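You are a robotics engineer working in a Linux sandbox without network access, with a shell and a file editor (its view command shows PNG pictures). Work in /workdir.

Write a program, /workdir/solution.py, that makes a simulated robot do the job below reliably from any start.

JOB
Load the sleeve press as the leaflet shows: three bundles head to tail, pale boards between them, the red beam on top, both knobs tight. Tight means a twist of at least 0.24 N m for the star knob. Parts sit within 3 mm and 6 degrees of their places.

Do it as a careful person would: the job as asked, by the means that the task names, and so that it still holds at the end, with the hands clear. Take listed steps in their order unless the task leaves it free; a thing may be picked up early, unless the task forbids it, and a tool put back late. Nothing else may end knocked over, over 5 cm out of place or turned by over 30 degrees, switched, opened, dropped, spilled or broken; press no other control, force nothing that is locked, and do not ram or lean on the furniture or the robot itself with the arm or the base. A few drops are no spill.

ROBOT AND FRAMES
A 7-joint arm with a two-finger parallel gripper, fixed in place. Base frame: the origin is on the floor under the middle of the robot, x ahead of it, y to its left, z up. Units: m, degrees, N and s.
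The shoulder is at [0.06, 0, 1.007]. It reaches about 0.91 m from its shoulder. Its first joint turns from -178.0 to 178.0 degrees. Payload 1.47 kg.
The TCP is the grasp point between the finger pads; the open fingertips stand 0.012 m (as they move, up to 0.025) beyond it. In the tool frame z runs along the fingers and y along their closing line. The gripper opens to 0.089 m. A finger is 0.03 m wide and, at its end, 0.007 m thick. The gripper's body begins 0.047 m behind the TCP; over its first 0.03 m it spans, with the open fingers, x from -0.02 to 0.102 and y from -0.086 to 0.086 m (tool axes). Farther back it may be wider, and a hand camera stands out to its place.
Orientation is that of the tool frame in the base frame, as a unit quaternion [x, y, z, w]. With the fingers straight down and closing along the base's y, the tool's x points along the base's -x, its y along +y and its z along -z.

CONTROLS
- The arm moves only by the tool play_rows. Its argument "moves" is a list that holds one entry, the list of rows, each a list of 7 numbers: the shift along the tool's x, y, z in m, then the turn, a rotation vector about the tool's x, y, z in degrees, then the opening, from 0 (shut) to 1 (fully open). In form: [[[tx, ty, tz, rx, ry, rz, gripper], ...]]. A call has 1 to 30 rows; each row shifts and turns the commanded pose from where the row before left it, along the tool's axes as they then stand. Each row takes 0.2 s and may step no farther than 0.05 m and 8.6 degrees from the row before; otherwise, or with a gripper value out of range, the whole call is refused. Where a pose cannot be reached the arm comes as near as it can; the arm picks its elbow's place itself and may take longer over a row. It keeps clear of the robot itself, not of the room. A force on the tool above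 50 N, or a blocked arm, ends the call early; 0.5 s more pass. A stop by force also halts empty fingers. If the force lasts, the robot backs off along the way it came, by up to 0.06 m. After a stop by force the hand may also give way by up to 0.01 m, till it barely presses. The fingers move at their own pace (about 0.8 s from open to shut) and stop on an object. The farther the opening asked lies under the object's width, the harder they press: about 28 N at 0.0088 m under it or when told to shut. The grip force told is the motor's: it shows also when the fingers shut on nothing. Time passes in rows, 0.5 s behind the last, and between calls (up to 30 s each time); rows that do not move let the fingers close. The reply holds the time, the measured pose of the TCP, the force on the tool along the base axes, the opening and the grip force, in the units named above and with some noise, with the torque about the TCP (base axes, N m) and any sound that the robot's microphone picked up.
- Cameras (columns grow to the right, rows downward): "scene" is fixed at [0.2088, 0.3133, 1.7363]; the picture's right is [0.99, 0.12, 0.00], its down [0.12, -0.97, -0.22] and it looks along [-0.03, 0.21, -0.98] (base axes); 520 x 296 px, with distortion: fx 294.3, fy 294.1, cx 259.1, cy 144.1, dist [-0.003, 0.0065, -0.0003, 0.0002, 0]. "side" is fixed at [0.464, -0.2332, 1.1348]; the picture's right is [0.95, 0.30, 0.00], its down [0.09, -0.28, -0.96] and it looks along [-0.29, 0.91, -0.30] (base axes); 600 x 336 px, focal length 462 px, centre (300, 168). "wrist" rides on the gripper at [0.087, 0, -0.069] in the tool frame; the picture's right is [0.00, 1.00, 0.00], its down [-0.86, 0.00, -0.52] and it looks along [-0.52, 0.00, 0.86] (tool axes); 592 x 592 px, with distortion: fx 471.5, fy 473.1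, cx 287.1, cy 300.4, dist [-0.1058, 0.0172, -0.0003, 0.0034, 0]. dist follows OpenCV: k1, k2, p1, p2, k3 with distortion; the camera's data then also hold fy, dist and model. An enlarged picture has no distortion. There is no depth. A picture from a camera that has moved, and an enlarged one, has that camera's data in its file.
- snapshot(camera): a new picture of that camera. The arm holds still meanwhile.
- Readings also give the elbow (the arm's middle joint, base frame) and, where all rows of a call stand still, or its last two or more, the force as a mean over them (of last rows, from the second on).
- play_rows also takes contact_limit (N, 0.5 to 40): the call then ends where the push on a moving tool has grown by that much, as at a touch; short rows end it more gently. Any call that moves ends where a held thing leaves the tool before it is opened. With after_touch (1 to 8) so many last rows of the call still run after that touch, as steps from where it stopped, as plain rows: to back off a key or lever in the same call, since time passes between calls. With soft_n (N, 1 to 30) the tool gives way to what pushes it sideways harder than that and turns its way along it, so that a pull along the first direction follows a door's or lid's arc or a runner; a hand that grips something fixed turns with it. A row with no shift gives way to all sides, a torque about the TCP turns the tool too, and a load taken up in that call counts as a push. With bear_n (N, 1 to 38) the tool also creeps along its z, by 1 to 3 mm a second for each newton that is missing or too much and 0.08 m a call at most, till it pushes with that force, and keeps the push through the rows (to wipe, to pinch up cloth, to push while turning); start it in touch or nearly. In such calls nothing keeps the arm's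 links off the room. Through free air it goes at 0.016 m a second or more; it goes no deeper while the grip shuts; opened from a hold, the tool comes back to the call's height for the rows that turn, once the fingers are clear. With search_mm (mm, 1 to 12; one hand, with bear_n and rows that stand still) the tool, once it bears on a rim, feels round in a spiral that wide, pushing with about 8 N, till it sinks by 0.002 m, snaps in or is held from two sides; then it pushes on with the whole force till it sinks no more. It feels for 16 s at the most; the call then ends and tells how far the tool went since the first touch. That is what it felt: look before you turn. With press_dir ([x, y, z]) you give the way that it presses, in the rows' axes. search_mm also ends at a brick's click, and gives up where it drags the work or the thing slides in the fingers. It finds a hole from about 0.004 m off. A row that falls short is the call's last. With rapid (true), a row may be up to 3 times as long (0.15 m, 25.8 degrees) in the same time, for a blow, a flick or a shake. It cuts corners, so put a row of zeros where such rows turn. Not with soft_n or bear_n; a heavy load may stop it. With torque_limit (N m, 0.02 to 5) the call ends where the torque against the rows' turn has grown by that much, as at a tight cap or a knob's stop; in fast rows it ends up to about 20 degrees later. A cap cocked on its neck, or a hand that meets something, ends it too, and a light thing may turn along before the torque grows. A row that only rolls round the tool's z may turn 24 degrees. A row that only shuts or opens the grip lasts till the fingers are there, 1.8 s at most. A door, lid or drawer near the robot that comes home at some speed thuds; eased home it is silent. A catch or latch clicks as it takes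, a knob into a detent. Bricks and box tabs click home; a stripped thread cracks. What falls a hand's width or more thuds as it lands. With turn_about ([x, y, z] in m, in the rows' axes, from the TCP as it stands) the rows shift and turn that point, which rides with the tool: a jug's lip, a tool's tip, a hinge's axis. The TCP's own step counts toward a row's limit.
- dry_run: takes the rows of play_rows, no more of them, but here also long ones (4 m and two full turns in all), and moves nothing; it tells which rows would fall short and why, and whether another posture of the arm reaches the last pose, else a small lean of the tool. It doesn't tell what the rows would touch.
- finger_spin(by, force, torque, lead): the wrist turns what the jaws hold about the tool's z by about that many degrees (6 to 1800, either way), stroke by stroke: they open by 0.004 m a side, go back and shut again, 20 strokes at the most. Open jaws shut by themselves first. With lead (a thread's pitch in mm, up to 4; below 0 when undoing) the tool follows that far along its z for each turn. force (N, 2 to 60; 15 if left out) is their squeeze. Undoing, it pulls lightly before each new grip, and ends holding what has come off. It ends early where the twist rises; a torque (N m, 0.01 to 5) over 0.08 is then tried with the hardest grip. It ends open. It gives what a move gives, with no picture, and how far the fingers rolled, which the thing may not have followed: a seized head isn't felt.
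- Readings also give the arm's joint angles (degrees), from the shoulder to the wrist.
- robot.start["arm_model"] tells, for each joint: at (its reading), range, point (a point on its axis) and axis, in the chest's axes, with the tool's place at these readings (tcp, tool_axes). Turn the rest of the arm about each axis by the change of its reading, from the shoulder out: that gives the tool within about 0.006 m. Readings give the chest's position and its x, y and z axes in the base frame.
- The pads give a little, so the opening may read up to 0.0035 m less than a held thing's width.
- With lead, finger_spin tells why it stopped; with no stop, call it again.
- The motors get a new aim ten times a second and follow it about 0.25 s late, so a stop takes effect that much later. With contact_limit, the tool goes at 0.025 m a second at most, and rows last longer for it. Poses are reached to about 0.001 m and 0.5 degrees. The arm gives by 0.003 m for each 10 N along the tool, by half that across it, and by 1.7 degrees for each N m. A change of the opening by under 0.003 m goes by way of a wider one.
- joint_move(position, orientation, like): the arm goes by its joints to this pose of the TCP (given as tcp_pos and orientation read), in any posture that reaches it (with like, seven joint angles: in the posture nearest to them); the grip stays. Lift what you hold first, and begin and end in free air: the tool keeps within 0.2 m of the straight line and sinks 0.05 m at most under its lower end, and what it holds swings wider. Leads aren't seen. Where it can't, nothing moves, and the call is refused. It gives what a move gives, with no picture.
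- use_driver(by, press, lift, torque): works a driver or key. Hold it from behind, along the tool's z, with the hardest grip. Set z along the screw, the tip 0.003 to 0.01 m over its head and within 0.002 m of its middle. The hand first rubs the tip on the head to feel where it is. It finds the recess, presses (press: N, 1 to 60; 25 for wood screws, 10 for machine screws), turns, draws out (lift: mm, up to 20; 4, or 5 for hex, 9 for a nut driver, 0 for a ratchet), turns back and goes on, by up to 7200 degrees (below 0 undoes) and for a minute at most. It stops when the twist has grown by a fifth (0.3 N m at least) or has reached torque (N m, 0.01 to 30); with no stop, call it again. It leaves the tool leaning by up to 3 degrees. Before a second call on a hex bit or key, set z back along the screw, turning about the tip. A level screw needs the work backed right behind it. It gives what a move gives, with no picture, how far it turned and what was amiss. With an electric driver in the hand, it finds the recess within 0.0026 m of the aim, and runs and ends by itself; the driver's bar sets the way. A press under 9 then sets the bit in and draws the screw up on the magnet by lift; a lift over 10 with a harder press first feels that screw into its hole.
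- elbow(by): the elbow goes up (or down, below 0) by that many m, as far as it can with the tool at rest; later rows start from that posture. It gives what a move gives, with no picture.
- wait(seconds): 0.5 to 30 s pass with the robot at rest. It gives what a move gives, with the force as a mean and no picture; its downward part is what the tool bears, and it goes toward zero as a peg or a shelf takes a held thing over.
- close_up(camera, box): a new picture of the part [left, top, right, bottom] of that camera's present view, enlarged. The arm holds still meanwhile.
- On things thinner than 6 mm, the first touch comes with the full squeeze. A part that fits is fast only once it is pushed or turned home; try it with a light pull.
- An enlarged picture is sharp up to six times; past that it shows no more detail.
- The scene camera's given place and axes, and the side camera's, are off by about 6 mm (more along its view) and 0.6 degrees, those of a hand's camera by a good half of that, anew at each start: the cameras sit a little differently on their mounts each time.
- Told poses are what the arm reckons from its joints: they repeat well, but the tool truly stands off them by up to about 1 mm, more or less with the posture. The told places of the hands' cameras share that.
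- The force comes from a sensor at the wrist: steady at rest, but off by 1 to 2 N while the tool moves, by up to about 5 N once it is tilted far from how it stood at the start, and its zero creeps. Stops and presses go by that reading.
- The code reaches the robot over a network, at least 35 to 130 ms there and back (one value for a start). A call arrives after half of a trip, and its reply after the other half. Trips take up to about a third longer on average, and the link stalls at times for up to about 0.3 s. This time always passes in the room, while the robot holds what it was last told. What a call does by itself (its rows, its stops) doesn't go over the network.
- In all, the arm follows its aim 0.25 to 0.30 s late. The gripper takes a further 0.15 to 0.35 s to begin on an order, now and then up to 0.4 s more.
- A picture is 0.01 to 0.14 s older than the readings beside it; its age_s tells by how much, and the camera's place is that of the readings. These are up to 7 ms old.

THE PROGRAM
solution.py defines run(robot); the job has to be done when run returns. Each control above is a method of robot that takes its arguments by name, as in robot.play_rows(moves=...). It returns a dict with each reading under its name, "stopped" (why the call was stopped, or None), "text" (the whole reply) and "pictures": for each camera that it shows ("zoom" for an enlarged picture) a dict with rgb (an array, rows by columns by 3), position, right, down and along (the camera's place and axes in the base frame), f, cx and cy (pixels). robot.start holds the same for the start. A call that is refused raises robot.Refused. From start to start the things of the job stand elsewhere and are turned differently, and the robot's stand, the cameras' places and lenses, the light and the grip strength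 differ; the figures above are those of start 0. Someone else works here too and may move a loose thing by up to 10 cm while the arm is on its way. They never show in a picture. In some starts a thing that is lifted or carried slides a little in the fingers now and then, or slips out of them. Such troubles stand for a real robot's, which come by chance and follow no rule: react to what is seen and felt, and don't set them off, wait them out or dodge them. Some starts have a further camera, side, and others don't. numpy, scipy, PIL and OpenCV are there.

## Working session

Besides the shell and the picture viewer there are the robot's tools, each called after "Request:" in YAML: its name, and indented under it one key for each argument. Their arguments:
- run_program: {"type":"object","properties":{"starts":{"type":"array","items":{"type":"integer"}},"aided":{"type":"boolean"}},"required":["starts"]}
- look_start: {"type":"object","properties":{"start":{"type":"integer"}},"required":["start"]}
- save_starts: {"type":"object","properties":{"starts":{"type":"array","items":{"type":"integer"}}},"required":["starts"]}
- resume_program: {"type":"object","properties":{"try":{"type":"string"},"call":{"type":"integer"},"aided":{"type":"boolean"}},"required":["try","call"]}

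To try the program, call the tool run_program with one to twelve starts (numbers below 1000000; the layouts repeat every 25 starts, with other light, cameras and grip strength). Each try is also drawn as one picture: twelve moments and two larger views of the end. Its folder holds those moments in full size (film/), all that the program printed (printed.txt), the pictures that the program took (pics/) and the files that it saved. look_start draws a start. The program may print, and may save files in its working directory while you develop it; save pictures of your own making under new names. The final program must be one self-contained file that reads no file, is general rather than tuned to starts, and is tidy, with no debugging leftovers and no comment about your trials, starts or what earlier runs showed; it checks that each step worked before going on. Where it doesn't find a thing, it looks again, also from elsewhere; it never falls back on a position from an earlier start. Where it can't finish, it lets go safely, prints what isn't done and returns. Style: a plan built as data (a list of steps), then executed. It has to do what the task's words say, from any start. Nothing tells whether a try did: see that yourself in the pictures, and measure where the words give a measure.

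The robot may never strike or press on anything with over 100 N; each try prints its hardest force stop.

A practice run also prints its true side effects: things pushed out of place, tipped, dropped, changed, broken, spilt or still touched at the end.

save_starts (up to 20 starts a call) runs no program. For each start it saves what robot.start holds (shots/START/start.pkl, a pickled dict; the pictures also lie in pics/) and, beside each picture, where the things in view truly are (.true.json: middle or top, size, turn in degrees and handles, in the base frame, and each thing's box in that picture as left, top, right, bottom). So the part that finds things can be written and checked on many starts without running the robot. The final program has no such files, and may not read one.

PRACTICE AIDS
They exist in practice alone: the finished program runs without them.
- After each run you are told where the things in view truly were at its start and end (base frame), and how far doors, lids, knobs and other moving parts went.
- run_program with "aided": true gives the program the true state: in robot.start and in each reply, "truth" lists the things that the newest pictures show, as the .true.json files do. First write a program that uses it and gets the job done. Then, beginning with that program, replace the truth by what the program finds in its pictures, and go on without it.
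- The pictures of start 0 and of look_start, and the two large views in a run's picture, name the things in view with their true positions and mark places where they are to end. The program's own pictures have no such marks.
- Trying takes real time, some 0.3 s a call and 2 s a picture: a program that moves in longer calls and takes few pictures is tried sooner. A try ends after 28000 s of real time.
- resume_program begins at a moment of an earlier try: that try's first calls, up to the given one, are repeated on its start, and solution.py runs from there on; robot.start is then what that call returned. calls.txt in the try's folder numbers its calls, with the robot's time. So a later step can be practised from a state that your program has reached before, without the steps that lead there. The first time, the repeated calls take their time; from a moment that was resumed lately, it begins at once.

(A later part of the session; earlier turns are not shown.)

```bash
cd /workdir && ls && cat build.sh && wc -l src/*
```

```text
V.py
bf.py
build.sh
dbg.py
dr.py
dv.py
ed.py
exp.py
fv.py
inject.py
kl.sh
lay.py
lib0.py
lib1.py
mkexp.py
mkinj.sh
mont.py
pics
proto1.py
runs
shots
show.sh
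sk.py
sm.py
solution.py
src
src_bak1
src_bak2
src_bak3
src_bak4
src_bak5
src_bak6
start0
t1.py
t10.py
t11.py
t12.py
t13.py
t14.py
t15.py
t16.py
t17.py
t18.py
t19.py
t2.py
t20.py
t21.py
t22.py
t23.py
t24.py
t25.py
t26.py
t27.py
t28.py
t29.py
t3.py
t30.py
t31.py
t4.py
t5.py
t6.py
t7.py
t8.py
t9.py
vw.py
#!/bin/bash
cd /workdir; cat src/[a-f]_*.py > V.py; cp V.py solution.py
[ "$1" = final ] || cat dbg.py >> solution.py
python3 -c "import ast;ast.parse(open('solution.py').read())"
   88 src/a_geo.py
   94 src/b_parts.py
  309 src/c_vision.py
  213 src/d_arm.py
  427 src/e_bench.py
  510 src/f_job.py
 1641 total
```

```bash
cd /workdir && cat src/a_geo.py src/b_parts.py src/c_vision.py
```

```text
"""Load the sleeve press: bundle, board, bundle, board, bundle, beam, two knobs.

Lengths are in metres and angles in degrees. Poses are 4x4 matrices in the base frame. The press
frame has its origin in the middle of the bed's top face, x to the right as the leaflet shows it
and y away from the robot. A part's frame has its origin in the middle of its top face and x along
its length (on a bundle, towards the wide end).
"""
import re
from contextlib import suppress
from dataclasses import dataclass
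from functools import cache, partial
from itertools import islice, product

import cv2
import numpy as np
from scipy.ndimage import gaussian_filter1d
from scipy.optimize import least_squares
from scipy.spatial.transform import Rotation

# ---------------------------------------------------------------------------------- geometry

UP = np.array([0.0, 0.0, 1.0])


def wrap(angle, period=360):
    return (angle + period / 2) % period - period / 2


def spin(axis, angle):
    return Rotation.from_euler(axis, angle, degrees=True).as_matrix()


def frame(axes=np.eye(3), origin=(0, 0, 0)):
    pose = np.eye(4)
    pose[:3, :3], pose[:3, 3] = axes, origin
    return pose


def level(origin, yaw=0.0):
    return frame(spin("z", yaw), origin)


def nudge(change):
    """The pose for a shift and a rotation vector."""
    return frame(Rotation.from_rotvec(change[3:], degrees=True).as_matrix(), change[:3])


def step_between(a, b):
    """The shift and the rotation vector, in a's axes, that lead from a to b."""
    step = inverse(a) @ b
    return np.r_[step[:3, 3], Rotation.from_matrix(step[:3, :3]).as_rotvec(degrees=True)]


def shifted(pose, shift):
    return frame(pose[:3, :3], pose[:3, 3] + shift)


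def carry(pose, points):
    return np.asarray(points, float) @ pose[:3, :3].T + pose[:3, 3]


def inverse(pose):
    return np.linalg.inv(pose)


def yaw_of(pose):
    return np.degrees(np.arctan2(pose[1, 0], pose[0, 0]))


def slant_of(pose):
    return np.degrees(np.arccos(np.clip(pose[2, 2], -1, 1)))


def gap(a, b):
    """The level distance between two poses."""
    return np.hypot(*(a[:2, 3] - b[:2, 3]))


def twist(a, b):
    return np.linalg.norm(step_between(a, b)[3:])


def fingertip(opening):
    """How far the fingertips stand beyond the TCP."""
    return np.interp(opening, [0, 0.018, 0.04, 0.055, 0.071, 0.089],
                     [0.0245, 0.0253, 0.024, 0.0222, 0.0185, 0.0123])


# ------------------------------------------------------------------------------------- parts

# Weights of red, green and blue by which a face is brighter than what lies round it.
GREY, BLACK, BROWN, RED = (-1, 0, 1), (-0.8, -0.4, 0.9), (1, -1, 0), (0.7, -0.7, 0)
PALE, WHITE, NOT_YELLOW = (0.6, 0.4, 0), (0, 0.4, 0.6), (0, 0, 0.6)
SIDE, END, MARK = range(3)      # what an edge belongs to; marks are straps and holes for the rods


@dataclass(frozen=True, eq=False)
class Kind:
    """The shape of a thing. A row of edges holds a point of the top face's border, its outward
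    normal, the colour weights, how far down the side face has the top's colour, and its group."""
    name: str
    size: tuple
    period: float        # the turn after which it looks the same
    grain: float         # the step in which it is searched for
    edges: np.ndarray
    width: float = 0.0   # between the finger pads, at its middle
    solids: tuple = ()   # the corners of the convex pieces that it is made of
    taper: float = 0.0   # how the width grows along its length


def border(corners, colour, side=0.0, spacing=0.004, z=0.0):
    """Edge rows along a line through the corners, with the face to its left."""
    rows = []
    for a, b in zip(np.array(corners[:-1]), np.array(corners[1:])):
        length = np.linalg.norm(b - a)
        count = max(1, round(length / spacing))
        normal = np.array([b[1] - a[1], a[0] - b[0]]) / length
        group = END if abs(normal[0]) > 0.7 else SIDE
        rows += [[*(a + (b - a) * (k + 0.5) / count), z, *normal, 0, *colour, side, group]
                 for k in range(count)]
    return np.array(rows)


def marks(*borders):
    rows = np.vstack(borders)
    return np.c_[rows[:, :-1], np.full(len(rows), MARK)]


def oblong(length, width, colour, side=0.0, narrow=None, z=0.0):
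    x, wide, slim = length / 2, width / 2, (narrow or width) / 2
    return np.r_[border([(-x, -slim), (x, -wide)], colour, side, 0.004, z),
                 border([(x, wide), (-x, slim)], colour, side, 0.004, z),
                 border([(x, -wide), (x, wide)], colour, side, 0.002, z),
                 border([(-x, slim), (-x, -slim)], colour, side, 0.002, z)]


def disc(x, radius, count):
    turn = np.linspace(0, 2 * np.pi, count + 1)
    return border(np.c_[x + radius * np.cos(turn), radius * np.sin(turn)], PALE)


def hole(x, radius, count):
    return disc(x, radius, count) * [1, 1, 1, -1, -1, 1, 1, 1, 1, 1, 1]


def star(radius, depth, lobes, side):
    turn = np.linspace(0, 2 * np.pi, 8 * lobes + 1)
    reach = radius - depth * (1 - np.cos(lobes * turn)) / 2
    return border(np.c_[reach * np.cos(turn), reach * np.sin(turn)], BLACK, side)


def slab(length, width, height, narrow=None):
    return np.array([(x, side * y / 2, z) for x, y in ((-length / 2, narrow or width), (length / 2, width))
                     for side in (-1, 1) for z in (0, -height)])


def drum(radius, top, bottom):
    return np.array([(radius * np.cos(turn), radius * np.sin(turn), z)
                     for turn in np.arange(16) * np.pi / 8 for z in (top, bottom)])


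ROD_X, ROD_HEIGHT, PITCH = 0.094, 0.111, 0.00125
PLAIN_TIP = 0.008         # how far a knob slips onto a rod before the thread takes
ROD_HOLES = marks(hole(ROD_X, 0.0055, 8), hole(-ROD_X, 0.0055, 8))
STRAP = marks(border([(0.0138, 0.018), (0.0138, -0.018)], NOT_YELLOW, spacing=0.002),
              border([(-0.012, -0.018), (-0.012, 0.018)], NOT_YELLOW, spacing=0.002))

KIT = Kind("kit board", (0.620, 0.340, 0.012), 180, 0.006, oblong(0.620, 0.340, BROWN))
BED = Kind("press bed", (0.230, 0.084, 0.016), 180, 0.002, oblong(0.230, 0.084, GREY, z=-0.0015))
ROD = Kind("rod", (0.008, 0.008, ROD_HEIGHT), 1, 0.0002, np.r_[disc(0, 0.003, 24), disc(0, 0.0041, 24)])
BUNDLE = Kind("bundle", (0.150, 0.057, 0.020), 360, 0.002,
              np.r_[oblong(0.1512, 0.0565, WHITE, narrow=0.0262), STRAP], 0.046,
              (slab(0.151, 0.057, 0.020, narrow=0.027),), 0.2)
BOARD = Kind("board", (0.220, 0.056, 0.010), 180, 0.002,
             np.r_[oblong(0.2205, 0.0562, PALE), ROD_HOLES], 0.056, (slab(0.220, 0.056, 0.010),))
BEAM = Kind("beam", (0.220, 0.040, 0.016), 180, 0.002,
            np.r_[oblong(0.2205, 0.0404, RED, 0.016), ROD_HOLES], 0.040, (slab(0.220, 0.040, 0.016),))
KNOB = Kind("knob", (0.036, 0.036, 0.021), 360 / 7, 0.001,
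            np.r_[star(0.0183, 0.0035, 7, 0.013), hole(0, 0.0043, 16)], 0.036,
            (drum(0.0168, 0, -0.013), drum(0.010, -0.013, -0.021)))


# ------------------------------------------------------------------------------------ vision


class View:
    """A picture with its camera. mount is the camera's true pose within the told one."""

    def __init__(self, picture, mount=np.eye(4)):
        axes = np.column_stack([picture["right"], picture["down"], picture["along"]])
        self.told = frame(Rotation.from_matrix(axes).as_matrix(), picture["position"])
        self.mount = mount
        self.focal = np.array([picture["f"], picture.get("fy", picture["f"])])
        self.centre = np.array([picture["cx"], picture["cy"]])
        self.dist = picture.get("dist", [0] * 5)
        self.rgb = cv2.GaussianBlur(np.float32(picture["rgb"]), (0, 0), 0.7) + 8
        self.clear = np.pad(np.ones(np.array(self.rgb.shape[:2]) - 4, np.float32), 2)

    @property
    def pose(self):
        return self.told @ self.mount

    def project(self, points):
        local = carry(inverse(self.pose), points)
        x, y = np.clip(local[:, :2] / np.maximum(local[:, 2:], 1e-3), -1.3, 1.3).T
        k1, k2, p1, p2, k3 = self.dist
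        r = x * x + y * y
        swell = 1 + r * (k1 + r * (k2 + r * k3))
        return self.centre + self.focal * np.c_[x * swell + 2 * p1 * x * y + p2 * (r + 2 * x * x),
                                                y * swell + 2 * p2 * x * y + p1 * (r + 2 * y * y)]

    def distance_to(self, pose):
        return np.linalg.norm((self.pose - pose)[:3, 3])

    def slid_to(self, pose, z):
        """The pose shifted along the line of sight, where a fit is least certain, to that height."""
        sight = pose[:3, 3] - self.pose[:3, 3]
        return shifted(pose, sight * (z - pose[2, 3]) / sight[2])

    def leant(self, pose, length, rises):
        """The pose of a long thing with each of its ends raised along the line of sight."""
        a, b = (self.slid_to(pose @ level((side * length / 2, 0, 0)), pose[2, 3] + rise)[:3, 3]
                for side, rise in zip((-1, 1), rises))
        x, y, z = b - a
        return frame(Rotation.from_euler("ZY", (np.arctan2(y, x), -np.arctan2(z, np.hypot(x, y)))).as_matrix(),
                     (a + b) / 2)

    def fill(self, picture, corners, value):
        """Paints the convex body that has these corners."""
        cv2.fillConvexPoly(picture, cv2.convexHull(np.int32(np.rint(self.project(corners)))), value)

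    def hide_fingers(self, tool, opening):
        tip = fingertip(opening)
        for side in (-1, 1):
            corners = [(x, side * (opening / 2 + y), z)
                       for z, thick in ((tip + 0.001, 0.009), (-0.01, 0.028), (-0.04, 0.045))
                       for x in (-0.017, 0.017) for y in (-0.0005, thick)]
            self.fill(self.clear, carry(tool, corners), 0)

    def sample(self, pixels):
        """The colours at a grid of pixels, and which of them show the room."""
        pixels = np.float32(pixels)
        return (cv2.remap(self.rgb, pixels, None, cv2.INTER_LINEAR, borderMode=cv2.BORDER_REPLICATE),
                cv2.remap(self.clear, pixels, None, cv2.INTER_NEAREST) > 0.5)

    def from_above(self, pose, half, step):
        """The logarithm of the colours on a square of the pose's xy plane; rows run along y."""
        ticks = np.arange(-half, half + 1) * step
        grid = np.stack([*np.meshgrid(ticks, ticks), np.zeros((len(ticks),) * 2)], -1)
        rgb, clear = self.sample(self.project(carry(pose, grid.reshape(-1, 3))).reshape(*grid.shape[:2], 2))
        return np.log(rgb), clear


@dataclass
class Edges:
    """The points of a border that are in view, each with the nearest edge in the picture."""
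    view: View
    points: np.ndarray
    groups: np.ndarray
    pixels: np.ndarray
    normals: np.ndarray
    found: np.ndarray

    def misses(self, pose):
        apart = self.view.project(carry(pose, self.points)) - self.pixels
        return np.sum(apart * self.normals, 1) * self.found

    def match(self, pose, tolerance):
        """The share of the points that fit: on the sides, and on the ends or the marks as well."""
        fits = self.found & (abs(self.misses(pose)) < tolerance)
        sides, ends, marked = (fits[self.groups == group].sum() / max(np.sum(self.groups == group), least)
                               for group, least in ((SIDE, 10), (END, 10), (MARK, 8)))
        return min(sides, max(ends, marked))


def all_misses(borders, pose):
    return np.concatenate([edges.misses(pose) for edges in borders])


def find_edges(view, kind, pose, reach):
    """Searches across the border, up to reach pixels either way."""
    points, outward, colour, side, groups = np.split(kind.edges, [3, 6, 9, 10], axis=1)
    pixels = view.project(carry(pose, points))
    along = view.project(carry(pose, points + 1e-4 * np.cross(UP, outward))) - pixels
    along /= np.linalg.norm(along, axis=1, keepdims=True) + 1e-12
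    normals = np.c_[-along[:, 1], along[:, 0]]
    side_shown = np.sum((view.project(carry(pose, points - side * UP)) - pixels) * normals, 1)
    points = points - side * UP * (side_shown[:, None] > 0)
    pixels = view.project(carry(pose, points))
    steps = np.arange(-reach - 4, reach + 4.1, 0.25)
    lines = pixels[:, None] + steps[:, None] * normals[:, None]
    rgb, clear = view.sample(lines)
    rgb = (rgb + view.sample(lines + along[:, None])[0] + view.sample(lines - along[:, None])[0]) / 3
    fall = -10 * gaussian_filter1d(rgb, 3, axis=1, order=1) / gaussian_filter1d(rgb, 16, axis=1)
    fall = np.sum(fall * colour[:, None], 2) * clear
    peaks = (fall >= np.roll(fall, 1, 1)) & (fall > np.roll(fall, -1, 1)) & (abs(steps) <= reach)
    strength = peaks * fall
    best = np.arange(len(points)), np.argmax(strength * (1 - 0.6 * abs(steps) / reach), 1)
    keep = clear[:, abs(steps) <= 3].all(1) & ((side_shown < 8) | (kind is KNOB))
    return Edges(view, points[keep], groups[keep, 0], lines[best][keep], normals[keep],
                 strength[best][keep] > 0.04)


def solve(misses, start, scale, weight):
    """Least squares that forgives misses far above scale and holds each unknown near zero."""
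    def residuals(x):
        ratio = misses(x) / scale
        return np.r_[weight * scale * np.sign(ratio) * np.sqrt(np.log1p(ratio ** 2)), x]
    return least_squares(residuals, start, max_nfev=25).x


@dataclass
class Sighting:
    """A fitted pose, the share of the border that is in view, and the share of that which fits."""
    pose: np.ndarray
    seen: float
    match: float

    @property
    def sure(self):
        return self.seen > 0.25 and self.match > 0.6

    @property
    def merit(self):
        return self.match + self.seen / 4


# How far a fit may be expected to shift and turn a thing, along and about its own axes.
LYING = np.array([0.01, 0.01, 0.004, 0.3, 1, 8])
HELD = np.array([0.01, 0.002, 0.004, 0.1, 4, 4])
FALLEN = np.array([0.01, 0.01, 0.015, 10, 6, 8])


def fit(views, kind, guess, spread=LYING, reaches=(12, 6, 3, 3)):
    """Moves the thing from the guess till its border lies on the edges in the pictures."""
    tolerance = max(1.7, min(0.0008 * view.focal[0] / view.distance_to(guess) for view in views))
    change = np.zeros(6)
    for reach in np.maximum(reaches, np.ceil(1.5 * tolerance)):
        borders = [find_edges(view, kind, guess @ nudge(change * spread), reach) for view in views]
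        borders = [edges for edges in borders if len(edges.points) > len(kind.edges) / 5]
        if not borders:
            return Sighting(guess, 0, 0)
        change = solve(lambda c: all_misses(borders, guess @ nudge(c * spread)), change, reach / 3, 0.4)
    pose = guess @ nudge(change * spread)
    matches = sorted(edges.match(pose, tolerance) for edges in borders)
    return Sighting(pose, max(len(edges.points) for edges in borders) / len(kind.edges), np.mean(matches[-2:]))


def candidates(view, kind, centre, radius, count):
    """The level poses round centre at which the thing's border shows the most contrast."""
    step = kind.grain
    half, margin = round(radius / step), round(np.hypot(*kind.size[:2]) / 2 / step) + 8
    colours, clear = view.from_above(level(centre), half + margin, step)
    edges = kind.edges[np.linspace(0, len(kind.edges) - 1, 48).astype(int)]
    planes = {tuple(weights): np.where(clear, colours @ np.float32(weights), np.nan)
              for weights in edges[:, 6:9]}
    size = 2 * half + 1
    best, yaws = np.zeros((size, size)), np.zeros((size, size))
    for yaw in np.arange(0, kind.period, np.degrees(4 * step / kind.size[0])):
        turn = spin("z", yaw)
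        total, seen = np.zeros((2, size, size), np.float32)
        for edge in edges:
            inner, outer = (np.rint(turn @ (edge[:3] + edge[3:6] * by) / step).astype(int) + margin
                            for by in (-1.7 * step, 1.7 * step + edge[9] / 5))
            plane = planes[tuple(edge[6:9])]
            contrast = (plane[inner[1]:, inner[0]:][:size, :size]
                        - plane[outer[1]:, outer[0]:][:size, :size])
            total += np.fmax(np.minimum(contrast / 0.3, 1), 0)
            seen += ~np.isnan(contrast)
        score = total / np.maximum(seen, 0.7 * len(edges))
        yaws[score > best] = yaw
        best = np.maximum(best, score)
    found = []
    while len(found) < count and best.max() > 0.45:
        row, column = np.unravel_index(best.argmax(), best.shape)
        found.append(level(centre + step * np.array([column - half, row - half, 0]), yaws[row, column]))
        cv2.circle(best, (int(column), int(row)), 14, 0, -1)
    return found


def detect(view, kind, centre, radius, count=1):
    """The things of that kind that lie round centre, the clearest first."""
    fits = [fit([view], kind, pose) for pose in candidates(view, kind, centre, radius, count + 2)]
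    return sorted((s for s in fits if s.sure), key=lambda s: -s.merit)


def evenness(views, pose):
    """Near 1 if a knob's top face has one shade. Upside down, it shows the dark wall of its stem there."""
    ring = carry(pose, np.r_[disc(0, 0.0075, 16), disc(0, 0.0115, 24)][:, :3])
    samples = (view.sample(view.project(ring)[None]) for view in views)
    shades = [np.percentile(rgb.sum(2)[clear], (5, 80)) for rgb, clear in samples if clear.mean() > 0.7]
    return np.median([dark / light for dark, light in shades] or 0)


def calibrate(borders, press):
    """Fits the wrist camera's mount and the press to its borders as seen in several views.
    Returns the mount, the press and the mean miss in pixels."""
    spread = np.array([0.005, 0.005, 0.005, 0.5, 0.5, 0.5, 0.02, 0.02, 5])

    def poses(x):
        change = x * spread
        return nudge(change[:6]), press @ level((*change[6:8], 0), change[8])

    def misses(x):
        mount, pose = poses(x)
        for edges in borders:
            edges.view.mount = mount
        return all_misses(borders, pose)

    x = solve(misses, solve(misses, np.zeros(9), 20, 0.3), 2, 0.3)
    return *poses(x), np.mean(abs(misses(x)))


class Remainder:
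    """What a view shows beside the kit board, the table and the known bodies. Its weights are 1
    where there is something else, -1 where there is nothing, and 0 where that can't be told."""

    def __init__(self, view, kit, table, bodies):
        self.view = view
        red, green, blue = np.moveaxis(np.log(view.rgb), 2, 0)
        on_kit, on_table, hidden = (self.area(outlines) for outlines in ([kit], [table], bodies))
        shown = on_table & (view.clear > 0.5) & ~self.grown(hidden)
        unlike = np.full(red.shape, np.inf)
        for ground in (on_kit, on_table & ~on_kit):
            if np.any(ground & shown):
                r, g, b = (shade - np.median(shade[ground & shown]) for shade in (red, green, blue))
                apart = np.linalg.norm([r - g, b - g, np.maximum(g - 0.27, 0), np.minimum(r + 0.6, 0) / 2], axis=0)
                unlike = np.where(self.grown(ground), np.minimum(unlike, apart), unlike)
        self.weights = np.float32(np.clip((unlike - 0.14) / 0.06, -1, 1) * shown)

    def area(self, outlines):
        picture = np.zeros(self.view.clear.shape, np.uint8)
        for corners in outlines:
            self.view.fill(picture, corners, 1)
        return picture > 0

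    @staticmethod
    def grown(area):
        return cv2.dilate(np.uint8(area), np.ones((5, 5))) > 0

    def at(self, points):
        return cv2.remap(self.weights, np.float32(self.view.project(points))[:, None], None,
                         cv2.INTER_LINEAR).ravel()

    def under(self, kind, pose):
        """The sum of the weights within the thing's silhouette, and the sum of their sizes."""
        hulls = [cv2.convexHull(np.float32(self.view.project(carry(pose, solid)))) for solid in kind.solids]
        left, top, width, height = cv2.boundingRect(np.vstack(hulls))
        left, top = max(left, 0), max(top, 0)
        weights = self.weights[top:top + height + 1, left:left + width + 1]
        if not weights.size:
            return np.zeros(2)
        inside = np.zeros(weights.shape, np.uint8)
        for hull in hulls:
            cv2.fillConvexPoly(inside, np.int32(16 * (hull - (left, top))), 1, shift=4)
        return np.array([np.sum(inside * weights), np.sum(inside * abs(weights))])


def standing(kind, axes, middle):
    """The pose with these axes in which the thing has its middle over that point and stands on it."""
    pose = frame(axes, middle + axes[:, 2] * kind.size[2] / 2)
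    return shifted(pose, (middle[2] - carry(pose, np.vstack(kind.solids))[:, 2].min()) * UP)


def fit_silhouette(remainders, kind, spot):
    """The pose near the spot on the ground, in any way that the thing can lie, in which it covers
    the most of what is unexplained. Returns how much that is, the share of it, and the pose."""
    def pose_of(x):
        axes = Rotation.from_euler("ZYX", x[2:], degrees=True).as_matrix()
        return standing(kind, axes, spot + np.r_[x[:2], 0] / 4000)

    def cover(x):
        return sum(remainder.under(kind, pose_of(x)) for remainder in remainders)

    def climb(x, steps):
        best = cover(x)[0]
        for step in steps:
            for change in 2 * [sign * step * row for row in free for sign in (1, -1)]:
                while (covered := cover(x + change)[0]) > best:
                    x, best = x + change, covered
        return best, tuple(x)

    if kind is KNOB:
        free, leans = np.diag([1, 1, 1, 0, 0])[:3], product([0], (0, 45, 90, 180))
    else:
        free, leans = np.diag([1, 1, 0.5, 0.4, 0])[:4], product((0, 20), (-50, 0, 50, 90))
    rough = [max(climb(np.array([0, 0, yaw, *lean]), [20]) for yaw in range(0, 360, 45)) for lean in leans]
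    x = np.array(max(climb(np.array(x), (10, 5, 2.5)) for _, x in rough)[1])
    covered, shown = cover(x)
    return covered, covered / max(shown, 1), pose_of(x)
```

```bash
cd /workdir && cat src/d_arm.py
```

```text
# --------------------------------------------------------------------------------------- arm

SHOULDER = np.array([0.06, 0.0, 1.007])
FULL_OPENING = 0.0887
NEAREST, REACH = 0.24, 0.644      # the least and the most stretch
CAMERA = np.array([0.087, 0.0, -0.069])


class Setback(Exception):
    """A step didn't go as planned."""


def hand(heading, tilt=0.0):
    """Tool axes for fingers that point down, with the camera towards heading and raised by tilt."""
    return spin("z", heading) @ np.diag([1.0, -1.0, -1.0]) @ spin("y", tilt)


def heading_of(tool):
    return np.degrees(np.arctan2(tool[0, 1], -tool[1, 1]))


def bearing(pose):
    return np.degrees(np.arctan2(pose[1, 3] - SHOULDER[1], pose[0, 3] - SHOULDER[0]))


def roll_of(tool):
    """About how far the last joint is turned."""
    return wrap(heading_of(tool) - bearing(tool))


def stretch(tool):
    """The distance that upper arm and forearm have to span; the wrist is offset by 0.076 m."""
    span = carry(tool, (0, 0, -0.247)) - SHOULDER
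    along = span @ tool[:3, 2]
    return np.hypot(np.sqrt(span @ span - along ** 2) - 0.076, along)


def reachable(tool):
    return NEAREST < stretch(tool) <= REACH and abs(roll_of(tool)) < 160


def drawn_in(tool):
    """The pose itself or, if it is too far out, the nearest one in reach at that height."""
    inward = -0.002 * spin("z", bearing(tool))[:, 0]
    for _ in range(150):
        if stretch(tool) <= REACH + 0.002:
            break
        tool = shifted(tool, inward)
    return tool


def at_height(pose, z):
    return shifted(pose, (z - pose[2, 3]) * UP)


def aimed_at(point, heading, tilt, distance):
    """The tool pose from which the wrist camera sees the point, a little above the fingers."""
    axes = hand(heading, tilt)
    return drawn_in(frame(axes, point - axes @ (CAMERA + distance * spin("y", -24)[:, 2])))


def path(start, goal, step):
    """A straight line, on which the hand turns the way that keeps its last joint in range."""
    turn = wrap(bearing(goal) - bearing(start)) + roll_of(goal) - roll_of(start)
    lean, lean_at_goal = (spin("z", -heading_of(p)) @ p[:3, :3] for p in (start, goal))
    bend = Rotation.from_matrix(lean.T @ lean_at_goal).as_rotvec(degrees=True)
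    shift = goal[:3, 3] - start[:3, 3]
    count = int(max(np.linalg.norm(shift) / step, (abs(turn) + np.linalg.norm(bend)) / 7)) + 1
    return [drawn_in(frame(spin("z", heading_of(start) + turn * part) @ lean
                           @ Rotation.from_rotvec(bend * part, degrees=True).as_matrix(),
                           start[:3, 3] + shift * part))
            for part in np.arange(1, count + 1) / count]


def is_cramped(poses):
    return min(map(stretch, poses)) < NEAREST


def eased(tool):
    """The pose with the hand tilted so little that it can turn any way."""
    return frame(hand(heading_of(tool), 10), tool[:3, 3])


def way_out(tool):
    """The way up along which the fingers slide off what is between them."""
    way = UP - tool[2, 1] * tool[:3, 1]
    return way / np.linalg.norm(way)


@cache
def hand_points(opening):
    """Points on the fingers, and points on the gripper's body, camera and wrist, in the tool frame."""
    def block(xs, ys, zs, spacing=0.006):
        axes = [np.linspace(a, b, int(np.ceil((b - a) / spacing)) + 1) for a, b in (xs, ys, zs)]
        points = np.stack(np.meshgrid(*axes), -1).reshape(-1, 3)
        skin = np.any((points == points.min(0)) | (points == points.max(0)), 1)
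        return np.r_[points[skin], points[skin] * [1, -1, 1]]

    y, tip = opening / 2, fingertip(opening)
    fingers = np.r_[block((-0.015, 0.015), (y, y + 0.007), (tip - 0.01, tip)),
                    block((-0.015, 0.015), (y, y + 0.013), (tip - 0.04, tip - 0.009))]
    body = np.r_[block((-0.015, 0.015), (y, y + 0.022), (tip - 0.052, tip - 0.042)),
                 block((-0.015, 0.015), (y, y + 0.031), (tip - 0.062, tip - 0.053)),
                 block((-0.008, 0.008), (y, y + 0.04), (tip - 0.07, tip - 0.063)),
                 block((-0.008, 0.008), (0.04, 0.057 + 0.66 * y), (tip - 0.082, tip - 0.071)),
                 block((-0.026, 0.038), (0, 0.051), (-0.15, -0.046)),
                 block((-0.055, -0.026), (0, 0.019), (-0.116, -0.077)),
                 block((0.076, 0.1), (0, 0.015), (-0.08, -0.062)),
                 block((0.038, 0.112), (0, 0.015), (-0.1, -0.078)),
                 block((-0.045, 0.045), (0, 0.045), (-0.21, -0.15), 0.015),
                 block((-0.12, 0.08), (0, 0.08), (-0.29, -0.21), 0.02)]
    return fingers, body


class Arm:
    """Moves given as poses, on top of the robot's rows."""

    def __init__(self, robot):
        self.robot = robot
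        self.reply = robot.start
        self.aim = self.pose      # the commanded pose, from which the next rows count
        self.opening = FULL_OPENING

    @property
    def pose(self):
        return frame(Rotation.from_quat(self.reply["orientation"]).as_matrix(), self.reply["tcp_pos"])

    @property
    def width(self):
        return self.reply["grip_width"]

    def do(self, control, **arguments):
        """Calls a control, and returns why it stopped early, if it did."""
        try:
            self.reply = getattr(self.robot, control)(**arguments)
        except self.robot.Refused as refusal:
            raise Setback(f"{control} was refused: {refusal}")
        self.aim = self.pose
        stopped = self.reply["stopped"] or ""
        if "left the tool" in stopped:
            raise Setback("the part slipped out of the fingers")
        return stopped

    def picture(self, camera):
        return self.robot.snapshot(camera=camera)["pictures"][camera]

    def play(self, poses, **limits):
        grip = min(self.opening / FULL_OPENING, 1)
        rows = [[*map(float, step_between(a, b)), float(grip)] for a, b in zip([self.aim, *poses], poses)]
        stopped = self.do("play_rows", moves=[rows], **limits)
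        # Taking up only a part of what the arm misses by keeps it from hunting round its aim.
        missed = step_between(self.pose, poses[-1])
        if not stopped and np.linalg.norm(missed[:3]) < 0.002 and np.linalg.norm(missed[3:]) < 1.5:
            self.aim = self.pose @ nudge(0.6 * missed)
        return stopped

    def move(self, goal, step=0.03, **limits):
        """Goes through free air to the goal."""
        for _ in range(6):
            poses = path(self.aim, goal, step)
            stopped = self.play((poses + poses[-1:])[:30], **limits)
            if stopped:
                raise Setback(f"the arm was stopped: {stopped}")
            if gap(self.pose, poses[-1]) < 0.005 and twist(self.pose, poses[-1]) < 3:
                return
        raise Setback("a pose was out of reach")

    def approach(self, goal):
        """Goes to a goal among the parts, slowly enough to stop at anything unforeseen."""
        self.move(goal, 0.015, contact_limit=12)

    def settle(self, goal):
        """Goes to the goal as exactly as the arm can."""
        self.approach(goal)
        for tolerance in (0.0004, 0.0004, 0.0005, 0.0006):
            if gap(self.pose, goal) < tolerance and twist(self.pose, goal) < 0.4:
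                return
            self.move(goal)

    def feel(self, goal, force):
        """Goes slowly towards the goal, and tells whether something was met on the way."""
        poses = path(self.aim, goal, 0.005)
        return bool(self.play((poses + poses[-1:])[:30], contact_limit=force))

    def grip(self, opening):
        self.opening = opening
        self.play([self.aim] * 2)

    def rise_to(self, height):
        if self.pose[2, 3] < height - 0.005:
            self.move(at_height(self.aim, height), 0.02)

    def unwind(self, height):
        """Returns to the usual posture if the elbow has wandered off or the wrist has flipped over."""
        joints = self.reply["joint angles"]
        if abs(joints[2]) > 40 or joints[5] < 0:
            self.rise_to(height + 0.06)
            with suppress(Setback):      # where that is refused, it is tried again from the next pose
                self.do("joint_move", position=self.reply["tcp_pos"], orientation=self.reply["orientation"],
                        like=[float(bearing(self.pose)), 10, 0, 110, 0, 50, float(-roll_of(self.pose))])

    def travel(self, goal, height):
        """Goes up to the height, across, and down to the goal."""
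        height = max(height, min(self.pose[2, 3], goal[2, 3]))
        self.rise_to(height)
        over = at_height(goal, max(height, goal[2, 3]))
        if is_cramped(path(self.aim, over, 0.03)):
            self.move(eased(self.aim))
            self.move(eased(over))
        self.move(over)
        if goal[2, 3] < height:
            self.approach(goal)
```

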